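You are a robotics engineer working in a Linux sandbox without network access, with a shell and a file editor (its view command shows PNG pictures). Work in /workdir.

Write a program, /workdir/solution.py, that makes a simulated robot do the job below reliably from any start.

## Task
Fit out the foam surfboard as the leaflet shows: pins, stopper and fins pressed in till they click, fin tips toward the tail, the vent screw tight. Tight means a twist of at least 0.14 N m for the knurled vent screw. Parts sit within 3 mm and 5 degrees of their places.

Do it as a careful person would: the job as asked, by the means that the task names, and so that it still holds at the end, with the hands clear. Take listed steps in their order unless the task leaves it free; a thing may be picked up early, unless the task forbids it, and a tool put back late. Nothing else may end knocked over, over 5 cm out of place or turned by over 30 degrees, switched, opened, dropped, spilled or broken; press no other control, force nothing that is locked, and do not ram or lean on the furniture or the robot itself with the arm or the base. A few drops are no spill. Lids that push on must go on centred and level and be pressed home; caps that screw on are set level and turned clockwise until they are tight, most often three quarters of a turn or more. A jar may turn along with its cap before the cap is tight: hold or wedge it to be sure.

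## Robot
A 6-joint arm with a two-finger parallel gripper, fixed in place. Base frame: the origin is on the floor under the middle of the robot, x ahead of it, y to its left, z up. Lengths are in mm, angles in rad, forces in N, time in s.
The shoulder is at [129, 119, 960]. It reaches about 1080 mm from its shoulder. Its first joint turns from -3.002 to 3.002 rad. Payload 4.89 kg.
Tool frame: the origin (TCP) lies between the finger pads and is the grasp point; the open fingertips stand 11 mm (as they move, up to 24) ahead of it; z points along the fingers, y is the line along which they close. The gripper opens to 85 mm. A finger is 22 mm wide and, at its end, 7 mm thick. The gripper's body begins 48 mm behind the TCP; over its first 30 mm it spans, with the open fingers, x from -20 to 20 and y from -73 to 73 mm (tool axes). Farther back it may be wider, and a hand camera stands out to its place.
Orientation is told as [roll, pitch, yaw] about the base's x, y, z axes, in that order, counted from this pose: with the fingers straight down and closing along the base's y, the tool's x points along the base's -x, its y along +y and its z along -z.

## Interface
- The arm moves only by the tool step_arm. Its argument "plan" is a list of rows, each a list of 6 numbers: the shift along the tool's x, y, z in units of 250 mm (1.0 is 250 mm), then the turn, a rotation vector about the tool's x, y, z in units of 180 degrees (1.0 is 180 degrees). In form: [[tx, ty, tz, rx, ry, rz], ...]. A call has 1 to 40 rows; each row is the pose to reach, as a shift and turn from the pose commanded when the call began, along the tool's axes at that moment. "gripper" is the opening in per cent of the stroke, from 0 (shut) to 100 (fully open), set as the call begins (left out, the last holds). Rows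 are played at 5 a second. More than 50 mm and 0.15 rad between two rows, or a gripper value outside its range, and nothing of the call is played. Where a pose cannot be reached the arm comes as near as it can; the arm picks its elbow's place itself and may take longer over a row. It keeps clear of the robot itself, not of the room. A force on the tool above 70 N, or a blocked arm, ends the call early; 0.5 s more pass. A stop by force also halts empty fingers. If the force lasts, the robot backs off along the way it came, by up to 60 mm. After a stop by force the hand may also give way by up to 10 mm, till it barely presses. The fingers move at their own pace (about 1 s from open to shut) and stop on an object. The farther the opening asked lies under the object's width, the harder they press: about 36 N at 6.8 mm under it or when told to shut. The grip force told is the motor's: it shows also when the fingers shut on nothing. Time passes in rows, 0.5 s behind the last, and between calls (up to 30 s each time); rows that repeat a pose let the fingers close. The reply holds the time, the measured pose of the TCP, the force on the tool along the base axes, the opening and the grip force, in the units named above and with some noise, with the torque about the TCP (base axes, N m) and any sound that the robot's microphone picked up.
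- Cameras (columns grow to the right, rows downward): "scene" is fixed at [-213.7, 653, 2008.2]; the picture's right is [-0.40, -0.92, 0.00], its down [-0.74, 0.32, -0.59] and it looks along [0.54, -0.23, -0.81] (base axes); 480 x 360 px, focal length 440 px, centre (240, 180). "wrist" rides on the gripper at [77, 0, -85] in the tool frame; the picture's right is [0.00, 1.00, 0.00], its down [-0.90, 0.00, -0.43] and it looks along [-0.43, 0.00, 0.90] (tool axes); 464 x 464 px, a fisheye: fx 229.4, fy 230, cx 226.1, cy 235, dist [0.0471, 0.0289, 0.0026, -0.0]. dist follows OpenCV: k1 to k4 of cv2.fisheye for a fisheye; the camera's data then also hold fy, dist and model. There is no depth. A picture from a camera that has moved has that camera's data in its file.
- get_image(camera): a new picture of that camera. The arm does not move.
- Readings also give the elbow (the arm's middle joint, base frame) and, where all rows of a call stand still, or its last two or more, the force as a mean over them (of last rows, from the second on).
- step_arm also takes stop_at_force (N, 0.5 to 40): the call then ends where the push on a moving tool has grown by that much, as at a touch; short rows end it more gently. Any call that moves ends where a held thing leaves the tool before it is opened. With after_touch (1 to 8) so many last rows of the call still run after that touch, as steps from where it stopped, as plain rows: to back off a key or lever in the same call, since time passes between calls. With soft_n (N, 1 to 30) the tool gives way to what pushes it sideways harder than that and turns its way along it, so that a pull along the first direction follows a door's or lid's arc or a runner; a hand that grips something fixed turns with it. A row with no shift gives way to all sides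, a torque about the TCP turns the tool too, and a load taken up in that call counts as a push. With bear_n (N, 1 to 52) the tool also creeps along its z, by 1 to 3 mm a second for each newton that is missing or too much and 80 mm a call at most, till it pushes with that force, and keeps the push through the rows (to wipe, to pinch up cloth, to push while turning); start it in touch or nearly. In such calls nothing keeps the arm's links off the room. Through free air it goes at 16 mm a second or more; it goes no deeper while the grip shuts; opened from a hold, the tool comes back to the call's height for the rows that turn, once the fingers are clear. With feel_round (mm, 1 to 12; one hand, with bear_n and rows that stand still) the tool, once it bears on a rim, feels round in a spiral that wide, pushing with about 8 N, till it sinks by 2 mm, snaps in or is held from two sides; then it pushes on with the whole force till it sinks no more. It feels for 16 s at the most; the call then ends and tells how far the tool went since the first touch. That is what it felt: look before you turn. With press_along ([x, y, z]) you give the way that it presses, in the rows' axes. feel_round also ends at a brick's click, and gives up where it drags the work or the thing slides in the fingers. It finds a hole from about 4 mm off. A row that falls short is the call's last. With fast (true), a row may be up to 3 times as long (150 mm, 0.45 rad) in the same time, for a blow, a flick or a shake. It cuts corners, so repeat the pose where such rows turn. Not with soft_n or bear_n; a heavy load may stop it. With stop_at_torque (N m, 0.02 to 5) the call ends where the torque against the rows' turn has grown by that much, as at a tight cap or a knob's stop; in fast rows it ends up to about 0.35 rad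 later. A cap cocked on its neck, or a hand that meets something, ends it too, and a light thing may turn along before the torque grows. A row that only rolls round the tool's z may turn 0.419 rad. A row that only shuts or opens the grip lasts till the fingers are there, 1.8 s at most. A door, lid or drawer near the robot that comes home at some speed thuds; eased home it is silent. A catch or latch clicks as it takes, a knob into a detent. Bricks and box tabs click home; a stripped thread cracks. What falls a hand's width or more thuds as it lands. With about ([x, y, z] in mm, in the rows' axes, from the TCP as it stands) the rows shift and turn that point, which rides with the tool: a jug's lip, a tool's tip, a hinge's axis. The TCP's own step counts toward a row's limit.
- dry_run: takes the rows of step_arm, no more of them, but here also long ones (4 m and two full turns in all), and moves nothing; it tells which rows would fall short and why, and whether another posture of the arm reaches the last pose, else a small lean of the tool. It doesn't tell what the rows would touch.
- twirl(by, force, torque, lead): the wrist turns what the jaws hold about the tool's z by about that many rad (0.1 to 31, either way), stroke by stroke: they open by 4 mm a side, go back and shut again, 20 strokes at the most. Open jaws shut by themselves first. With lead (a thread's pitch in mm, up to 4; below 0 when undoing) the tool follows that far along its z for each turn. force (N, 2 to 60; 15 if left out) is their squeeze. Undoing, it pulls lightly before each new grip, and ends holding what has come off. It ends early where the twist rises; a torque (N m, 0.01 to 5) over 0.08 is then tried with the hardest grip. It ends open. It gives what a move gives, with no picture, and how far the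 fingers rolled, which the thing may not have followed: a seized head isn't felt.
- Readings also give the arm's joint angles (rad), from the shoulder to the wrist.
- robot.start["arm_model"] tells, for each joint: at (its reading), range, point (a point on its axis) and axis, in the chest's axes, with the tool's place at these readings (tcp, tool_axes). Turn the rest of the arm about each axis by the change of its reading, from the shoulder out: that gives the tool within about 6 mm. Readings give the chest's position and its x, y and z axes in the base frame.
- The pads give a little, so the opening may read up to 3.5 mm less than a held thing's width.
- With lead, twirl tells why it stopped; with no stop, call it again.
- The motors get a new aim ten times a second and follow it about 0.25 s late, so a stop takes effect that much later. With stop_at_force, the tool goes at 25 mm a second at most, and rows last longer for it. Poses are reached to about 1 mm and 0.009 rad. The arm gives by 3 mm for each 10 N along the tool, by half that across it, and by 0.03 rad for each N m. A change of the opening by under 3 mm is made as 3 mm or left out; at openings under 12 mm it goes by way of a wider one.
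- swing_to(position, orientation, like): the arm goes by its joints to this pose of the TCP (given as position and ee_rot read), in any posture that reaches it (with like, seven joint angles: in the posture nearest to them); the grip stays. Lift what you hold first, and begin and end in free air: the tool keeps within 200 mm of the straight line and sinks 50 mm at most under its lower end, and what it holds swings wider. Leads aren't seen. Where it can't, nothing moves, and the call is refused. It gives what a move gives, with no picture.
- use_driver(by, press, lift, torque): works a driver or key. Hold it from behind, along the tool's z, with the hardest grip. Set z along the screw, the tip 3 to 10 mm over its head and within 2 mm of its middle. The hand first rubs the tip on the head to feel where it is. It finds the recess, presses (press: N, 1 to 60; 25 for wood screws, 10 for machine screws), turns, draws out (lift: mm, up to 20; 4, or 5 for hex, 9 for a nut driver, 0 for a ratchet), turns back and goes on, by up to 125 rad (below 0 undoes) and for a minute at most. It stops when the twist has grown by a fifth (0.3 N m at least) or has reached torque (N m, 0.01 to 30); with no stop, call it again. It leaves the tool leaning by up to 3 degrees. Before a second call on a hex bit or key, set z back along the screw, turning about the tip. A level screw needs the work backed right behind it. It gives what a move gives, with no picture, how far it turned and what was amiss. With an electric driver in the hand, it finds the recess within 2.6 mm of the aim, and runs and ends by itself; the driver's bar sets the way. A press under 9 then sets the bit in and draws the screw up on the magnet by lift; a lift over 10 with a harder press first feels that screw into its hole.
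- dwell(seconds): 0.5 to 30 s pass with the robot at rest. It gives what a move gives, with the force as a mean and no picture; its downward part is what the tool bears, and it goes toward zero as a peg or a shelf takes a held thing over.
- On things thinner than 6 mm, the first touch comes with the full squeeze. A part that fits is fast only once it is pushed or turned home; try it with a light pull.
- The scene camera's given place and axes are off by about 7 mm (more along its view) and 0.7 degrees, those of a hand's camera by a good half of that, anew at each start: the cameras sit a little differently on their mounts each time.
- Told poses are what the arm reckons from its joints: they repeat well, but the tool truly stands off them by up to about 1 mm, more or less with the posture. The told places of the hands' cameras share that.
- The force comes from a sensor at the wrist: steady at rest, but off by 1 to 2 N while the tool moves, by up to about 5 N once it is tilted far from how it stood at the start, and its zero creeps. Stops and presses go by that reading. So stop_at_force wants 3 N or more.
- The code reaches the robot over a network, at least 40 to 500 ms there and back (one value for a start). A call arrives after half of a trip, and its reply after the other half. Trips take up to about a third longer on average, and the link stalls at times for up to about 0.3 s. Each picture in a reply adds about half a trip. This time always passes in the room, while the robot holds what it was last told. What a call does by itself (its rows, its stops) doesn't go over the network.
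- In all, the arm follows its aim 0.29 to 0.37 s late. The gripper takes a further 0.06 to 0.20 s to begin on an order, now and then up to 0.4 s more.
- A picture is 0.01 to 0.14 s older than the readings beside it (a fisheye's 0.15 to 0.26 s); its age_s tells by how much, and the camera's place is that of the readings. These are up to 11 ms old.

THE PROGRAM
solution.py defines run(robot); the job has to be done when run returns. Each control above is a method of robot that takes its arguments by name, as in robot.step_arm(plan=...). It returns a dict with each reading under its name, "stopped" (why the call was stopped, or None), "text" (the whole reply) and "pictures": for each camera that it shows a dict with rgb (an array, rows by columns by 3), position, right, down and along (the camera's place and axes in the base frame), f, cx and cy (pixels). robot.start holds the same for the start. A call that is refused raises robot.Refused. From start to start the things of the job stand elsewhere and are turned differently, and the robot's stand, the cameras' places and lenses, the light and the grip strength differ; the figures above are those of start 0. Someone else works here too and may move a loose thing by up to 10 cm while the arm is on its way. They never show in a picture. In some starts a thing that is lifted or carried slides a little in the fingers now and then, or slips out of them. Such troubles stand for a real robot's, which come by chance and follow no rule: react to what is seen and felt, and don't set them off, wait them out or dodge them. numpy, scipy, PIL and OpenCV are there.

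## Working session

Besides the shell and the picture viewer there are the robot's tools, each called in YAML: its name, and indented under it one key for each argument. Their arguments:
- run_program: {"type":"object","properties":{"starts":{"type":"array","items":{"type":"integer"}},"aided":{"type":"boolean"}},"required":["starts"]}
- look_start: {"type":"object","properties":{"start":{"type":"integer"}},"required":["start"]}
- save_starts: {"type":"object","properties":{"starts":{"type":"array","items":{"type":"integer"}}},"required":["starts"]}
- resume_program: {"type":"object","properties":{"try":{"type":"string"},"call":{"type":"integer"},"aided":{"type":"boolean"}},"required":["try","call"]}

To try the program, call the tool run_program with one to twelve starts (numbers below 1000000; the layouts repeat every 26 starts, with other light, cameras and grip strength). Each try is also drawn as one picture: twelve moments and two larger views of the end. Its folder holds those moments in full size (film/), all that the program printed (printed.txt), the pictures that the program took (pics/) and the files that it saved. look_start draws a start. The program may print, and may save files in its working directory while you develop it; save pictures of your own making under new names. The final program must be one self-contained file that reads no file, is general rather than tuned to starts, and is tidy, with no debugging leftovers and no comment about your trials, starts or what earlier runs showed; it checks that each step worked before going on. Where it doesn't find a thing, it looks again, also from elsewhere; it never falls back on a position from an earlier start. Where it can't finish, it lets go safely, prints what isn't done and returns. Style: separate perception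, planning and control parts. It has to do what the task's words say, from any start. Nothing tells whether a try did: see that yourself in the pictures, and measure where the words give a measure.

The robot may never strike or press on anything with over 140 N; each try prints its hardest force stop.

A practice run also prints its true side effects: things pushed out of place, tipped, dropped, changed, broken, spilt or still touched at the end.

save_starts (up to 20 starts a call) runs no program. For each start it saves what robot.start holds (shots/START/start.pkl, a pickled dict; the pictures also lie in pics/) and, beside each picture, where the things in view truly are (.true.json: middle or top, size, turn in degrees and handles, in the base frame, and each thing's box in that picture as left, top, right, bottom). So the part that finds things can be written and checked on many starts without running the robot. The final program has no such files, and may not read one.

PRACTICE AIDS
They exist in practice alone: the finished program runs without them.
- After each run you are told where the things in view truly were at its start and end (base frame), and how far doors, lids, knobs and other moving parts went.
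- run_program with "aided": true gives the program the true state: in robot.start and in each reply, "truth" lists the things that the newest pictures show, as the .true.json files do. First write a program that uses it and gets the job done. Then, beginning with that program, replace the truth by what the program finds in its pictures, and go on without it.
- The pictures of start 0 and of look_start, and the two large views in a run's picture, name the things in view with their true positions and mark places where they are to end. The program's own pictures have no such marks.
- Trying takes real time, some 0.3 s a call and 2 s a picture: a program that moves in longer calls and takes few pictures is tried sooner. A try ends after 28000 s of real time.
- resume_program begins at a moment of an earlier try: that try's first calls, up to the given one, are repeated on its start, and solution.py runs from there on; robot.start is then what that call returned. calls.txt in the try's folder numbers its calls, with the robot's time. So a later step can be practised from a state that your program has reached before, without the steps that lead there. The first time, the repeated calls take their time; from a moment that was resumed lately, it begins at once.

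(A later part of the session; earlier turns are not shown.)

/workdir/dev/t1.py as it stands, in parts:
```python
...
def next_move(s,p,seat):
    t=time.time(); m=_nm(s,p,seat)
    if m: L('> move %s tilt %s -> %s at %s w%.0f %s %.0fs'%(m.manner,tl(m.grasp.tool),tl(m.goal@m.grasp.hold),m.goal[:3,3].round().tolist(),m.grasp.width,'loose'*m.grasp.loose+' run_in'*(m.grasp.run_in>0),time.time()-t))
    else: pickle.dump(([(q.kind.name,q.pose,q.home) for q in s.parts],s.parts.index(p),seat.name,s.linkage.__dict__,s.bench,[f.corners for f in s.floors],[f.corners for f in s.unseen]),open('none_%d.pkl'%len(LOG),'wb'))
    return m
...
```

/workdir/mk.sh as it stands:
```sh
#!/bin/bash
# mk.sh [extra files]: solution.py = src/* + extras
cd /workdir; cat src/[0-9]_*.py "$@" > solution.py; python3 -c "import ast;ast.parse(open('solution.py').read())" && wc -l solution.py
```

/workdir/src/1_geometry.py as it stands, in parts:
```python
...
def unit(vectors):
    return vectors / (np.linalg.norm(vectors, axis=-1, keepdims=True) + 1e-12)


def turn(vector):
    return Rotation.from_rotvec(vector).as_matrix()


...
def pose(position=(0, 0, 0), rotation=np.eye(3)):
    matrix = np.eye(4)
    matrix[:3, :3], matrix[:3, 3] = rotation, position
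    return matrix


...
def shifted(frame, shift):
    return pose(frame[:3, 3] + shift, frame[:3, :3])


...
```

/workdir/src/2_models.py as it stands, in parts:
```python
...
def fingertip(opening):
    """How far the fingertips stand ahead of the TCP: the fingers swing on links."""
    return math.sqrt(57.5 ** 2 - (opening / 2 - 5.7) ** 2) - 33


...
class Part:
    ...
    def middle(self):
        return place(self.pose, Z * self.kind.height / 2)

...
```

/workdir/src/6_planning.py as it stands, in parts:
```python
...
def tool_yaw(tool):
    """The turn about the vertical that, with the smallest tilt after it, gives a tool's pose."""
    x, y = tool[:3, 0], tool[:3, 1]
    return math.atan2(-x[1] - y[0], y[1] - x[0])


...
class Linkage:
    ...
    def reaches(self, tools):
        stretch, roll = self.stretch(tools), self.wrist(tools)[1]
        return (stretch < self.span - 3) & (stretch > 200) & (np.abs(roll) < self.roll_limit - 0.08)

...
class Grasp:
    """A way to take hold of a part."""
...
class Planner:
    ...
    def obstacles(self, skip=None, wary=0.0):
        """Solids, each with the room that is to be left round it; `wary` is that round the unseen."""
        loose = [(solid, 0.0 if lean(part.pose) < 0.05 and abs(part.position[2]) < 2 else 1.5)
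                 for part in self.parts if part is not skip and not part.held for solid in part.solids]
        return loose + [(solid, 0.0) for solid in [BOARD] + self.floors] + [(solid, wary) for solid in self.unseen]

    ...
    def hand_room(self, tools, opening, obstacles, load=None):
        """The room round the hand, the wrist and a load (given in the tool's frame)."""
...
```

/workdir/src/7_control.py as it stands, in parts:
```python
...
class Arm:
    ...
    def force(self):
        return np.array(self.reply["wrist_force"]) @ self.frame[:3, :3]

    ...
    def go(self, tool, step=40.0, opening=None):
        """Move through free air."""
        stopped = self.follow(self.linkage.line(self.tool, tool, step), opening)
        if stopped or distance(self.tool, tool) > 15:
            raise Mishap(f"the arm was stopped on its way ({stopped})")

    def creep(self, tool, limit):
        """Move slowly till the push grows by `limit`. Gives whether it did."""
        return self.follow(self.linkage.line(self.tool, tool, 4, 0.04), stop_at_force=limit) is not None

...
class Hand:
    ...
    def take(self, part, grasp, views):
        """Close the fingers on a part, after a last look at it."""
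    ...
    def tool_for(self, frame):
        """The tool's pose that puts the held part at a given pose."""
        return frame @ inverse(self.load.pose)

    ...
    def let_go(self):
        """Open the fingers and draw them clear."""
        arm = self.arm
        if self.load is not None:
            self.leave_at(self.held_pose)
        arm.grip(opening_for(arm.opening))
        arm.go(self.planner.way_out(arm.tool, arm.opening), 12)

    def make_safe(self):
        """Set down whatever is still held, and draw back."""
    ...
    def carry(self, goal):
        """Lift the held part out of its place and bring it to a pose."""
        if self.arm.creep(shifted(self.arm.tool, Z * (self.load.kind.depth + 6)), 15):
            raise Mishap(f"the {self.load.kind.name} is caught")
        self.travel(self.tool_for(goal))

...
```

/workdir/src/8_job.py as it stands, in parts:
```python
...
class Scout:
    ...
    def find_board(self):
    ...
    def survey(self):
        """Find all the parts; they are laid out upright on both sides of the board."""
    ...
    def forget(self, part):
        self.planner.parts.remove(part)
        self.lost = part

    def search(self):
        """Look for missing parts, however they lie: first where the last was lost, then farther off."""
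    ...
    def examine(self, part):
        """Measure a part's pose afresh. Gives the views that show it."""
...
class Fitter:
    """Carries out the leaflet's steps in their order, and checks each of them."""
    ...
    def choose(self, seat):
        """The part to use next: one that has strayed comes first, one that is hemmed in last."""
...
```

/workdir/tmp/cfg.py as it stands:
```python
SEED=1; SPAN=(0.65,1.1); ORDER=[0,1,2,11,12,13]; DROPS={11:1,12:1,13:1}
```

```bash
cd /workdir; for s in 0; do echo "== $s"; sed -n '/fill right fin$/,$p' runs/026_start$s/log.txt | grep -A2 "^> move\|^= take\|'gripper': 0.0\|^= check\|^= touch" --no-group-separator | grep "^> move\|^= take\|'gripper': 0.0\|^= check\|^= touch\|left the\|^!! take" | sed 's/true-est.*//; s/mean force.*//; s/ F \[.*\] w / w /' | cut -c1-130 | head -70; done
```

```text
== 0
> move fit tilt [0.0, 0.0] yaw-0 -> [0.0, 0.0] yaw-0 at [120.0, -122.0, 8.0] w7  0s
> move fit tilt [0.0, 0.0] yaw-0 -> [0.0, 0.0] yaw-0 at [120.0, -122.0, 8.0] w7  0s
 #172 step_arm 1 {'gripper': 0.0} t 241.6 p [140.5 259.8 -12.2] w 6.4 
= take side fin [140.1, 260.0, -68.6] h-0.2 lean0.1 
 #177 step_arm 1 {'gripper': 0.0} t 251.4 p [122.5 -74.  102.3] w 0.0 
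> move stick tilt [36.0, -14.0] yaw71 -> [-46.0, -11.0] yaw84 at [120.0, -122.0, 8.0] w66  0s
> move stick tilt [36.0, -14.0] yaw71 -> [-46.0, -11.0] yaw84 at [120.0, -122.0, 8.0] w66  0s
 #212 step_arm 1 {'gripper': 0.0} t 305.1 p [122.1 -73.9  26.7] w 60.1 
!! take Lost('the fingers did not close on the side fin')
> move stick tilt [36.0, -15.0] yaw69 -> [-46.0, -11.0] yaw84 at [120.0, -122.0, 8.0] w66  0s
> move stick tilt [36.0, -16.0] yaw69 -> [-46.0, -11.0] yaw84 at [120.0, -122.0, 8.0] w66  0s
 #249 step_arm 1 {'gripper': 0.0} t 359.4 p [139.3 -73.2  25.5] w 60.8 
= take side fin [154.9, -31.0, 3.8] h-7.0 lean84.9 
 #250 step_arm 6 {'stop_at_force': 15} t 361.1 p [139.  -73.3  41.5] w 0.0 stopped in row 6: the held thing left the tool; the com
> move stick tilt [37.0, -13.0] yaw73 -> [-46.0, -11.0] yaw84 at [120.0, -122.0, 8.0] w66  0s
> move stick tilt [37.0, -13.0] yaw73 -> [-46.0, -11.0] yaw84 at [120.0, -122.0, 8.0] w66  0s
 #284 step_arm 1 {'gripper': 0.0} t 414.2 p [160.1 -74.2  25.8] w 60.8 
= take side fin [171.9, -30.7, 3.9] h-2.2 lean84.8 
 #285 step_arm 6 {'stop_at_force': 15} t 416.0 p [159.6 -74.3  43. ] w 0.0 stopped in row 6: the held thing left the tool; the com
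> move stick tilt [38.0, -8.0] yaw80 -> [-46.0, -11.0] yaw84 at [120.0, -122.0, 8.0] w66  0s
> move stick tilt [29.0, -6.0] yaw79 -> [-56.0, -10.0] yaw82 at [120.0, -122.0, 8.0] w66  0s
 #322 step_arm 1 {'gripper': 0.0} t 474.3 p [189.  -70.7  23.2] w 64.7 
= take side fin [195.0, -29.4, 3.8] h3.8 lean84.8 
 #323 step_arm 6 {'stop_at_force': 15} t 476.1 p [189.1 -69.6  39.2] w 14.8 stopped in row 6: the held thing left the tool; the co
> move stick tilt [39.0, -3.0] yaw-92 -> [-47.0, -11.0] yaw-96 at [120.0, -122.0, 8.0] w66  0s
> move stick tilt [39.0, -3.0] yaw-92 -> [-47.0, -11.0] yaw-96 at [120.0, -122.0, 8.0] w66  0s
 #360 step_arm 1 {'gripper': 0.0} t 530.0 p [210.9 -70.3  24.4] w 60.5 
!! take Lost('the fingers did not close on the side fin')
> move lay tilt [0.0, -1.0] yaw-77 -> [-0.0, -0.0] yaw-15 at [185.0, 0.0, 6.0] w66  0s
> move lay tilt [0.0, -1.0] yaw-77 -> [-0.0, -0.0] yaw-15 at [185.0, 0.0, 6.0] w66  0s
 #396 step_arm 1 {'gripper': 0.0} t 583.4 p [227.5 -64.2  15.8] w 71.6 
= take side fin [216.8, -24.7, 2.7] h28.0 lean90.0 
> move lay tilt [-0.0, 0.0] yaw-15 -> [-0.0, -0.0] yaw-15 at [185.0, 0.0, 6.0] w66  0s
> move lay tilt [1.0, -0.0] yaw-17 -> [-0.0, -0.0] yaw-15 at [185.0, 0.0, 6.0] w66  0s
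 #416 step_arm 1 {'gripper': 0.0} t 610.5 p [221.8 -10.7  28.4] w 40.4 
!! take Lost('the fingers did not close on the side fin')
> move lay tilt [0.0, -0.0] yaw-17 -> [-0.0, -0.0] yaw-15 at [185.0, 0.0, 6.0] w66  0s
> move lay tilt [0.0, -0.0] yaw-17 -> [-0.0, -0.0] yaw-15 at [185.0, 0.0, 6.0] w66  0s
 #455 step_arm 1 {'gripper': 0.0} t 662.3 p [221.   20.1  16.4] w 69.5 
= take side fin [181.5, 29.9, 2.7] h88.4 lean90.1 
> move lay tilt [0.0, -0.0] yaw-15 -> [0.0, 0.0] yaw-15 at [185.0, 0.0, 6.0] w66  0s
> move lay tilt [0.0, -0.0] yaw-17 -> [-0.0, -0.0] yaw-15 at [185.0, 0.0, 6.0] w66  0s
 #475 step_arm 1 {'gripper': 0.0} t 688.8 p [222.3 -10.6  28.2] w 38.7 
!! take Lost('the fingers did not close on the side fin')
> move lay tilt [0.0, -0.0] yaw-14 -> [-0.0, -0.0] yaw-15 at [185.0, 0.0, 6.0] w66  0s
> move lay tilt [0.0, -0.0] yaw-14 -> [-0.0, -0.0] yaw-15 at [185.0, 0.0, 6.0] w66  0s
 #509 step_arm 1 {'gripper': 0.0} t 733.4 p [224.7  13.9  28.6] w 37.2 
!! take Lost('the part slipped out of the fingers')
> move lay tilt [0.0, -0.0] yaw-15 -> [-0.0, -0.0] yaw-15 at [185.0, 0.0, 6.0] w66  0s
> move lay tilt [1.0, -0.0] yaw-15 -> [-0.0, -0.0] yaw-15 at [185.0, 0.0, 6.0] w66  0s
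 #545 step_arm 1 {'gripper': 0.0} t 784.4 p [223.   34.3  29.3] w 37.2 
!! take Lost('the fingers did not close on the side fin')
> move lay tilt [0.0, -0.0] yaw-8 -> [-0.0, -0.0] yaw-15 at [185.0, 0.0, 6.0] w66  0s
> move lay tilt [1.0, -0.0] yaw-8 -> [-0.0, -0.0] yaw-15 at [185.0, 0.0, 6.0] w66  0s
 #579 step_arm 1 {'gripper': 0.0} t 831.5 p [220.8  51.2  16.5] w 70.5 
= take side fin [180.5, 56.2, 3.0] h97.1 lean90.1 
> move lay tilt [0.0, -0.0] yaw-15 -> [-0.0, -0.0] yaw-15 at [185.0, 0.0, 6.0] w66  0s
> move lay tilt [1.0, -0.0] yaw-18 -> [-0.0, -0.0] yaw-15 at [185.0, 0.0, 6.0] w66  0s
 #600 step_arm 1 {'gripper': 0.0} t 858.4 p [221.6 -11.5  27.1] w 43.9 
!! take Lost('the part slipped out of the fingers')
> move fit tilt [-0.0, 0.0] yaw-0 -> [0.0, 0.0] yaw-0 at [120.0, 122.0, 8.0] w7  0s
 #616 step_arm 1 {'gripper': 0.0} t 882.4 p [139.8 319.7 -11.9] w 6.4 
= take side fin [140.0, 319.9, -68.8] h-0.3 lean0.1 
 #621 step_arm 1 {'gripper': 0.0} t 891.3 p [120.5 123.1 103.1] w 6.4 
> move lay tilt [1.0, -0.0] yaw-15 -> [-0.0, -0.0] yaw-15 at [185.0, 0.0, 6.0] w66  0s
 #656 step_arm 1 {'gripper': 0.0} t 937.5 p [222.5  12.6  16.7] w 69.2 
= take side fin [182.1, 22.3, 3.0] h90.1 lean90.0 
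> move lay tilt [1.0, -0.0] yaw-16 -> [-0.0, -0.0] yaw-15 at [185.0, 0.0, 6.0] w66  0s
 #677 step_arm 1 {'gripper': 0.0} t 963.7 p [221.7  -9.   16.7] w 69.5 
= take side fin [181.1, 1.2, 2.8] h89.2 lean90.1 
```

```bash
cd /workdir
cat > dev/e6.py <<'E'
def work(self):
    sc,hand,pl=self.scout,self.hand,self.planner; arm=hand.arm
    sc.find_board(); sc.survey()
    seat=self.seats[11]; part=self.choose(seat); views=sc.examine(part); m=pl.next_move(part,seat); hand.take(part,m.grasp,views)
    hand.carry(pose((240,-30,30),turn(X*-0.6))); arm.creep(shifted(arm.tool,-Z*20),4); hand.let_go(); sc.forget(part); sc.search()
    G={'mid':((-41.9,48),(4.2,67)),'low':((-39.3,32),(22.2,48)),'up':((-50.4,67),(-22,85))}
    for name,p in TRIALS:
        part=pl.parts[-1]
        try:
            views=sc.examine(part)
            a,b=[np.array([x,0,z]) for x,z in G[name]]; axis=unit(b-a); mid=(a+b)/2; w=np.linalg.norm(b-a)+2
            best=None
            for sign in (1,-1):
                ax=sign*axis; up=part.pose[2,:3]; down=unit(ax*(ax@up)-up); R0=np.column_stack([np.cross(ax,down),ax,down])
                R=min((R0@turn(Y*math.radians(p)*s) for s in (1,-1)),key=lambda R:R[2,2])
                # contact line centred on the grip point, lowest corner 1 mm above the deck
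                cor=np.array([R@(s*11,0,0) for s in (1,-1)]); low=cor[(cor@up).argmin()] if p else 0*X
                off=0 if p<12 else 3
                tip=mid-low*(1 if p>=12 else 0)+up*(-3.2+1.0)+(0 if p>=12 else -up*(low@up))
                g=Grasp(part.pose,pose(tip-R[:,2]*fingertip(w),R),w)
                room=pl.hand_room([g.tool],g.opening,pl.obstacles(skip=part))[0]
                if pl.linkage.reaches(g.tool) and room>-0.5 and (best is None or abs(tool_yaw(g.tool))<abs(tool_yaw(best.tool))): best=g
            if best is None: print(name,p,'no pose'); continue
            _g=arm.grip
            def grip(o):
                if o==0: arm.creep(shifted(arm.tool,-Z*7),3); arm.go(shifted(arm.tool,Z*EASE))
                _g(o)
            arm.grip=grip; best.loose=True
            try: hand.take(part,best,views)
            finally: del arm.grip
            w0,f0=arm.opening,arm.force[2]; t0=arm.tool
            arm.creep(shifted(arm.tool,Z*30),15); arm.go(shifted(arm.tool,Z*40)); arm.go(shifted(arm.tool,-Z*40)); w1=arm.opening
            print(name,p,'HELD w %.0f: %.1f -> %.1f F %.0f'%(w,w0,w1,f0))
            goal=part.pose.copy(); goal[:2,3]+=np.array([235,0])-part.middle[:2]; goal[2,3]=5
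            arm.go(hand.tool_for(shifted(goal,Z*20))); arm.creep(hand.tool_for(goal),4); hand.let_go()
        except Mishap as e:
            print(name,p,'FAIL w %.1f'%arm.opening,str(e)[:26]); hand.make_safe(); sc.forget(part); sc.search()
Fitter.work=work
E
echo "EASE=2; TRIALS=[(g,p) for p in (0,8,55,45,63) for g in ('mid','low','up')]" > tmp/cfg.py; ./mk.sh dev/log.py dev/t1.py tmp/cfg.py dev/e6.py
```

```text
1909 solution.py
```

run_program:
  starts: [0]
  aided: true

```text
start 0: the program ran to its end; ended at 673 s after 477 calls; force stops 0; side effects: none; picture: runs/027_start0/film.png
truly, at the start (base frame, mm): fin box middle [391.0, 549.0, 752.0], turned -36.0 degrees; fin box middle [336.0, 595.0, 752.0], turned -50.0 degrees; fin box middle [276.0, 650.0, 752.0], turned -42.0 degrees; push pin middle [732.0, 174.0, 765.0], turned -45.0 degrees; push pin middle [775.0, 132.0, 765.0], turned -45.0 degrees; push pin middle [768.0, 210.0, 765.0], turned -45.0 degrees; push pin middle [810.0, 167.0, 765.0], turned -45.0 degrees; push pin middle [803.0, 245.0, 765.0], turned -45.0 degrees; push pin middle [846.0, 203.0, 765.0], turned -45.0 degrees; knurled vent screw middle [842.0, 284.0, 769.0], turned -45.0 degrees; leash stopper middle [884.0, 241.0, 768.0], turned -45.0 degrees; centre fin middle [403.0, 757.0, 810.0], turned -45.0 degrees; side fin middle [446.0, 715.0, 805.0], turned -45.0 degrees; side fin middle [488.0, 673.0, 805.0], turned -45.0 degrees
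truly, at the end (base frame, mm): fin box middle [391.0, 549.0, 752.0], turned -36.0 degrees; fin box middle [336.0, 595.0, 752.0], turned -50.0 degrees; fin box middle [276.0, 650.0, 752.0], turned -42.0 degrees; push pin middle [732.0, 174.0, 765.0], turned -45.0 degrees; push pin middle [775.0, 132.0, 765.0], turned -45.0 degrees; push pin middle [768.0, 210.0, 765.0], turned -45.0 degrees; push pin middle [810.0, 167.0, 765.0], turned -45.0 degrees; push pin middle [803.0, 245.0, 765.0], turned -45.0 degrees; push pin middle [846.0, 203.0, 765.0], turned -45.0 degrees; knurled vent screw middle [842.0, 284.0, 769.0], turned -45.0 degrees; leash stopper middle [884.0, 241.0, 768.0], turned -45.0 degrees; centre fin middle [403.0, 757.0, 810.0], turned -45.0 degrees; side fin middle [446.0, 715.0, 805.0], turned -45.0 degrees; side fin middle [793.0, 528.0, 833.0], turned 89.0 degrees; leaflet middle [1123.0, 274.0, 873.0], turned -57.0 degrees
mid 0 HELD w 52: 58.0 -> 58.0 F 1
low 0 HELD w 66: 70.9 -> 70.9 F 3
up 0 FAIL w 0.0 the fingers did not close 
mid 8 FAIL w 0.0 the fingers did not close 
low 8 FAIL w 0.0 the part slipped out of th
up 8 FAIL w 0.0 the part slipped out of th
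mid 55 FAIL w 0.0 the part slipped out of th
low 55 FAIL w 18.5 the part slipped out of th
up 55 FAIL w 0.0 the part slipped out of th
mid 45 no pose
low 45 no pose
up 45 FAIL w 0.0 the part slipped out of th
mid 63 no pose
low 63 no pose
up 63 no pose
Not done: centre fin box, left fin box, right fin box, centre rear pin, centre front pin, left rear pin, left front pin, right rear pin, right front pin, vent screw, leash stopper, right fin, left fin, centre fin
```

```bash
cd /workdir && ls && wc -l src/*.py && cat mk.sh && cat src/1_geometry.py src/2_models.py
```

```text
dev
mk.sh
pics
runs
shots
solution.py
src
start0
tmp
  173 src/1_geometry.py
  212 src/2_models.py
  121 src/3_views.py
  134 src/4_board.py
  208 src/5_parts.py
  383 src/6_planning.py
  344 src/7_control.py
  222 src/8_job.py
 1797 total
#!/bin/bash
# mk.sh [extra files]: solution.py = src/* + extras
cd /workdir; cat src/[0-9]_*.py "$@" > solution.py; python3 -c "import ast;ast.parse(open('solution.py').read())" && wc -l solution.py
"""Fit out a foam surfboard as its leaflet shows.

The order is: three fin boxes, six pins, the vent screw, the leash stopper,
two side fins, the centre fin. Everything is found with the wrist camera.

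Lengths are in mm, angles in rad and poses are 4 x 4 matrices. Once the board
is found, all poses are in the board's frame: the origin lies on the deck in
the middle of the centre pocket, x points to the nose and z up.
"""
import itertools
import math
from collections import Counter
from contextlib import suppress
from dataclasses import dataclass, replace
from functools import cached_property, lru_cache

import cv2
import numpy as np
from scipy import ndimage
from scipy.optimize import least_squares, minimize
from scipy.spatial import ConvexHull
from scipy.spatial.transform import Rotation

# =============================================================================
# Geometry
# =============================================================================

X, Y, Z = np.eye(3)
DOWN = np.diag([-1.0, 1.0, -1.0])


def unit(vectors):
    return vectors / (np.linalg.norm(vectors, axis=-1, keepdims=True) + 1e-12)


def turn(vector):
    return Rotation.from_rotvec(vector).as_matrix()


def turn_vector(rotation):
    return Rotation.from_matrix(rotation).as_rotvec()


def wrap(angle):
    return (angle + math.pi) % (2 * math.pi) - math.pi


def pose(position=(0, 0, 0), rotation=np.eye(3)):
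    matrix = np.eye(4)
    matrix[:3, :3], matrix[:3, 3] = rotation, position
    return matrix


def inverse(frame):
    return pose(-frame[:3, 3] @ frame[:3, :3], frame[:3, :3].T)


def place(frame, points):
    return points @ frame[:3, :3].T + frame[:3, 3]


def shifted(frame, shift):
    return pose(frame[:3, 3] + shift, frame[:3, :3])


def nudged(frame, change):
    """The frame after a shift and a turn along its own axes."""
    return frame @ pose(change[:3], turn(change[3:]))


def distance(first, second):
    return float(np.linalg.norm(first[:3, 3] - second[:3, 3]))


def lean(frame):
    """The angle between a frame's z and the vertical."""
    return math.acos(np.clip(frame[2, 2], -1, 1))


def heading(frame):
    return math.atan2(frame[1, 0] - frame[0, 1], frame[0, 0] + frame[1, 1])


def swing(start, end):
    """The smallest rotation that takes one direction into another."""
    axis = np.cross(start, end)
    return turn(unit(axis) * math.atan2(np.linalg.norm(axis), start @ end))


class Solid:
    """A convex body, known by its corners and by the planes of its faces."""

    def __init__(self, corners, planes=None):
        self.corners = np.asarray(corners, float)
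        if planes is None:
            planes = np.unique(ConvexHull(self.corners).equations.round(5), axis=0)
        self.planes = planes

    def placed(self, frame):
        return Solid(place(frame, self.corners), self.planes @ inverse(frame))

    @cached_property
    def bounds(self):
        return self.corners.min(axis=0), self.corners.max(axis=0)

    def gap(self, points):
        """How far points lie outside it, at the least; negative inside."""
        return (points @ self.planes[:, :3].T + self.planes[:, 3]).max(axis=-1)

    def entry(self, eye, rays, margin=0.0):
        """Where rays from an eye enter it, in ray lengths; infinite for a miss."""
        height = self.planes[:, :3] @ eye + self.planes[:, 3] - margin
        slope = rays @ self.planes[:, :3].T
        slope = np.where(np.abs(slope) < 1e-9, 1e-9, slope)
        crossing = -height / slope
        enter = np.where(slope < 0, crossing, 0).max(axis=-1)
        leave = np.where(slope > 0, crossing, np.inf).min(axis=-1)
        return np.where(enter < leave, enter, np.inf)

    def outline(self, eye, spacing):
        """Points on its silhouette, `spacing` rad apart, and the way out at each."""
        rays = self.corners - eye
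        axis = unit(unit(rays).mean(axis=0))
        flat = rays @ swing(Z, axis)[:, :2] / np.maximum(rays @ axis, 1e-3)[:, None]
        ring = rays[cv2.convexHull(flat.astype(np.float32), returnPoints=False).ravel()]
        sides = np.roll(ring, -1, axis=0) - ring
        spans = np.linalg.norm(np.roll(unit(ring), -1, axis=0) - unit(ring), axis=1)
        ends = np.cumsum(spans)
        count = max(8, int(ends[-1] / spacing))
        marks = (np.arange(count) + 0.5) * ends[-1] / count
        index = np.searchsorted(ends, marks)
        share = 1 - (ends[index] - marks) / spans[index]
        points = ring[index] + sides[index] * share[:, None]
        return points + eye, unit(np.cross(sides[index], points))


def block(low, high):
    return Solid(list(itertools.product(*zip(low, high))))


def prism(outline, bottom, top):
    return Solid([(x, y, z) for x, y in outline for z in (bottom, top)])


def lathe(profile, sides=24):
    """A round body about z from its (radius, height) pairs."""
    angles = np.arange(sides) * 2 * math.pi / sides
    return Solid([(r * math.cos(a), r * math.sin(a), z) for r, z in profile for a in angles])


def lattice(low, high, step):
    """Evenly spaced points that fill a box, as an array of x by y by z by 3."""
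    axes = [np.linspace(a, b, max(1, round((b - a) / step) + 1)) for a, b in zip(low, high)]
    return np.stack(np.meshgrid(*axes, indexing="ij"), axis=-1)


def gap_to(solids, points):
    return np.min([solid.gap(points) for solid in solids], axis=0)


def skin(solids, step):
    """Points that cover the faces of some solids, about `step` apart."""
    points = []
    for solid in solids:
        for a, b, c in solid.corners[ConvexHull(solid.corners).simplices]:
            count = math.ceil(2 * max(np.linalg.norm(side) for side in (b - a, c - a, c - b)) / step)
            points += [a + (i * (b - a) + j * (c - a)) / count
                       for i in range(count + 1) for j in range(count + 1 - i)]
    points = np.array(points)
    _, kept = np.unique(np.rint(points / step), axis=0, return_index=True)
    return np.vstack([points[kept]] + [solid.corners for solid in solids])


# =============================================================================
# Models: the hand, the parts and the board
# =============================================================================

CAMERA = np.array([77.0, 0.0, -85.0])
FULL_OPENING = 85.0
FLANGE = 8.0


def fingertip(opening):
    """How far the fingertips stand ahead of the TCP: the fingers swing on links."""
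    return math.sqrt(57.5 ** 2 - (opening / 2 - 5.7) ** 2) - 33


def hand_solids(opening):
    """The fingers, their links and the gripper's body, in the tool's frame."""
    y, z = opening / 2, fingertip(opening)
    knuckle = 61 + 8 * math.sin(opening / FULL_OPENING * math.pi / 2)
    back = -68 - opening / 4
    links = [
        (11.0, [(y, z), (y + 7, z), (y + 14, z - 38), (y, z - 38)]),
        (11.0, [(y + 6, z - 36), (y + 14, z - 36), (y + 33, z - 48), (y + 33, z - 57), (y + 6, z - 52)]),
        (19.5, [(y + 5, z - 46), (y + 18, z - 44), (19, -88), (4, -84)]),
        (12.0, [(y + 33, z - 48), (y + 20, z - 50), (30, -98), (knuckle, back - 12), (knuckle + 4, back)]),
    ]
    solids = [Solid([(x, side * a, b) for x in (-half, half) for a, b in shape])
              for half, shape in links for side in (-1, 1)]
    palm = [(x, a, -54) for x in (-20, 20) for a in (-22, 22)]
    body = lathe([(39, -72), (39, -150)], sides=12)
    return solids + [Solid(np.vstack([palm, body.corners]))]


@lru_cache(maxsize=None)
def hand_balls(opening):
    """The hand with its camera and mounting as balls: their centres and radii."""
    points = skin(hand_solids(opening), 8)
    balls = [(*CAMERA + (4, 0, -9), 27), (55, 0, -112, 18), (0, 0, -165, 46), (0, 0, -200, 48)]
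    balls = np.vstack([np.column_stack([points, np.zeros(len(points))]), balls])
    return balls[:, :3], balls[:, 3]


@dataclass(frozen=True)
class Grip:
    """Where the pads can meet a part: the point between them and the line along which they close."""
    point: tuple
    axis: tuple
    width: float
    cost: float = 0.0
    loose: bool = False     # the part may swing round as the pads close


@dataclass(frozen=True, eq=False)
class Kind:
    """A sort of part. Its origin is the middle of the face that it is seated on."""
    name: str
    form: str       # "box", "plug" (a round head on a shank) or "fin"
    colour: str
    solids: tuple
    height: float   # above its origin
    depth: float    # below its origin
    tips: float     # the height of the fingertips when it is held for fitting
    grips: tuple    # the one for fitting first
    rests: tuple    # the tilts that it can lie at, as rotation vectors; upright first
    lays: tuple     # the tilts and heights to let it go at on the deck; the most upright first
    symmetry: int   # how many turns about its z leave it as it was

    @property
    def width(self):
        return self.grips[0].width

    @cached_property
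    def corners(self):
        return np.vstack([solid.corners for solid in self.solids])

    @cached_property
    def skin(self):
        return skin(self.solids, 6)

    def alike(self, frame):
        """All the poses that look like this one."""
        return [frame @ pose(rotation=turn(Z * 2 * math.pi * k / self.symmetry)) for k in range(self.symmetry)]


def box_kind():
    outline = [(a * x, b * y) for x, y in ((78, 8), (69, 17)) for a in (-1, 1) for b in (-1, 1)]
    solids = (prism(outline, 0, FLANGE), block((-50, -11, -16), (50, 11, 0)))
    grips = [Grip((x, 0, 4), (0, 1, 0), 34, abs(x) / 100) for x in (0, -20, 20, -40, 40, -58, 58)]
    grips += [Grip((x, 0, -12), (0, 1, 0), 22, 0.5 + abs(x) / 100) for x in (0, -35, 35)]
    grips += [Grip((x, 8, -4), (0, 0, 1), 24, 0.5 + abs(x) / 100) for x in (0, -35, 35)]
    return Kind("fin box", "box", "black", solids, height=FLANGE, depth=16, tips=-4, grips=tuple(grips),
                rests=(0 * X, 1.22 * X, math.pi * X), symmetry=2,
                lays=((0 * X, 1), (0.4 * X, 10), (0.4 * X, 20), (1.22 * X, 1), (1.9 * X, 10), (1.9 * X, 20),
                      (math.pi * X, 1)))


def plug_kind(name, colour, head, height, shank, depth):
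    solids = (lathe([(head / 2, 0), (head / 2, height - 1), (head / 2 - 1, height)]),
              lathe([(shank / 2, 0), (shank / 2, 2 - depth), (shank / 2 - 1.2, -depth)], sides=12))
    leaning = math.atan2(depth, (head - shank) / 2 + 1.2)
    grips = [Grip((0, 0, height / 2), (0, 1, 0), head)]
    for angle in np.array([4, 3, -3, 1, -1, 2, -2]) * math.pi / 8:
        axis = np.array([0, math.cos(angle), math.sin(angle)])
        spread = np.vstack([solid.corners for solid in solids[:1 + (abs(angle) > 1)]]) @ axis
        middle = (spread.max() + spread.min()) / 2 / axis[2]
        grips.append(Grip((0, 0, middle), tuple(axis), np.ptp(spread), len(grips) / 5, loose=True))
    return Kind(name, "plug", colour, solids, height, depth, tips=1.5, grips=tuple(grips),
                rests=(0 * Y, leaning * Y, math.pi / 2 * Y, math.pi * Y), symmetry=24,
                lays=((math.pi / 2 * Y, 1), (math.pi * Y, 1)))


def fin_kind(name, colour, height):
    """A swept blade on a tab; each section is (share of the height, rear edge, front edge)."""
    sections = [(0, -46.4, 49), (0.17, -40.5, 42.4), (0.32, -39.3, 33), (0.48, -41.9, 22.2),
                (0.67, -50.4, 4.2), (0.82, -61.3, -17.7), (0.94, -69, -42.2), (0.995, -66.5, -57.5)]

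    def blade(first, last):
        return Solid([(x, side * y, share * height)
                      for share, rear, front in sections[first:last + 1] for side in (-1, 1)
                      for x, y in ((rear, 0.6), ((rear + 2 * front) / 3, 3.5 - share), (front, 1.2))])

    solids = [blade(*span) for span in ((0, 1), (1, 2), (2, 3), (3, 4), (4, 7))]
    solids.append(block((-38.5, -3.2, -15), (38.5, 3.2, 0)))
    grips = [Grip((0, 0, 48), (0, 1, 0), 7)]
    for (low, rear, _), (high, _, front) in (sections[3:5], sections[2:4]):
        span = np.array([front - rear, 0, (high - low) * height])
        grips.append(Grip(tuple((rear, 0, low * height) + span / 2), tuple(unit(span)), np.linalg.norm(span) + 2, 0.5))
    return Kind(name, "fin", colour, tuple(solids), height, depth=15, tips=32, grips=tuple(grips),
                rests=(0 * X, math.pi / 2 * X, -math.pi / 2 * X, 0.25 * Y, -0.25 * Y), symmetry=1,
                lays=((math.pi / 2 * X, 2),))


BOX = box_kind()
PIN = plug_kind("pin", "red", 18, 13, 6, 20)
VENT = plug_kind("vent screw", "brass", 27.5, 14, 10, 12)
STOPPER = plug_kind("leash stopper", "green", 30, 14, 12, 14)
SIDE_FIN = fin_kind("side fin", "teal", 100)
CENTRE_FIN = fin_kind("centre fin", "orange", 110)

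POCKETS = {"centre": (0, 0), "left": (120, 122), "right": (120, -122)}
HOLES = {f"{name} {end}": (x + offset, y) for name, (x, y) in POCKETS.items()
         for end, offset in (("rear", -64), ("front", 64))}
VENT_RING, LEASH_RING = (155, 0), (-40, -80)
CIRCLES = [(*hole, 3.5) for hole in HOLES.values()] + [(*VENT_RING, 16), (*LEASH_RING, 17)]
FLAT_SPOTS = [(235, 0), (235, 70), (235, -70), (60, 62), (60, -62), (-45, 70)]
DECK = [(-105, 100), (-93, 117), (-50, 135), (0, 151), (50, 166), (100, 178), (150, 188),
        (200, 196), (250, 202), (380, 211), (700, 211)]
BOARD = Solid([(x - (bulge if x < 0 else 0), side * (y + bulge), z) for x, y in DECK
               for side in (-1, 1) for bulge, z in ((0, 0), (6, -12), (6, -32), (-6, -60))])


@dataclass(eq=False)
class Part:
    kind: Kind
    pose: np.ndarray
    held: bool = False
    home: np.ndarray = None     # where it stood in its holder

    @property
    def stands(self):
        return lean(self.pose) < 0.36

    @property
    def may_be_sunk(self):
        """Whether what lies below its origin may be hidden in a holder."""
        return not self.held and self.stands

    @property
    def position(self):
        return self.pose[:3, 3]

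    @property
    def middle(self):
        return place(self.pose, Z * self.kind.height / 2)

    @property
    def exposed(self):
        """Points of its skin that cannot lie in a holder."""
        points = self.kind.skin
        return place(self.pose, points[points[:, 2] >= 0] if self.may_be_sunk else points)

    @property
    def solids(self):
        return [solid.placed(self.pose) for solid in self.kind.solids]


@dataclass(eq=False)
class Seat:
    name: str
    kind: Kind
    pose: np.ndarray
    part: Part = None   # set once the part is fast

    def holds(self, part):
        """Whether a part stands in this seat's opening, however deep."""
        x, y, z = part.position - self.pose[:3, 3]
        aligned = any(abs(wrap(heading(frame))) < 0.15 for frame in part.kind.alike(part.pose))
        return (part.kind is self.kind and aligned and lean(part.pose) < (0.04 if self.kind.form == "fin" else 0.15)
                and math.hypot(x, y) < 3 and -4 < z < self.kind.depth - 4)


def leaflet():
    """The places to be filled, in the order of the leaflet's steps."""
    def seat(name, kind, spot, height):
        return Seat(name, kind, pose((*spot, height)))

    return ([seat(f"{name} fin box", BOX, spot, 0) for name, spot in POCKETS.items()]
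            + [seat(f"{name} pin", PIN, spot, FLANGE) for name, spot in HOLES.items()]
            + [seat("vent screw", VENT, VENT_RING, 0), seat("leash stopper", STOPPER, LEASH_RING, 0)]
            + [seat(f"{name} fin", SIDE_FIN, POCKETS[name], FLANGE) for name in ("right", "left")]
            + [seat("centre fin", CENTRE_FIN, POCKETS["centre"], FLANGE)])
```

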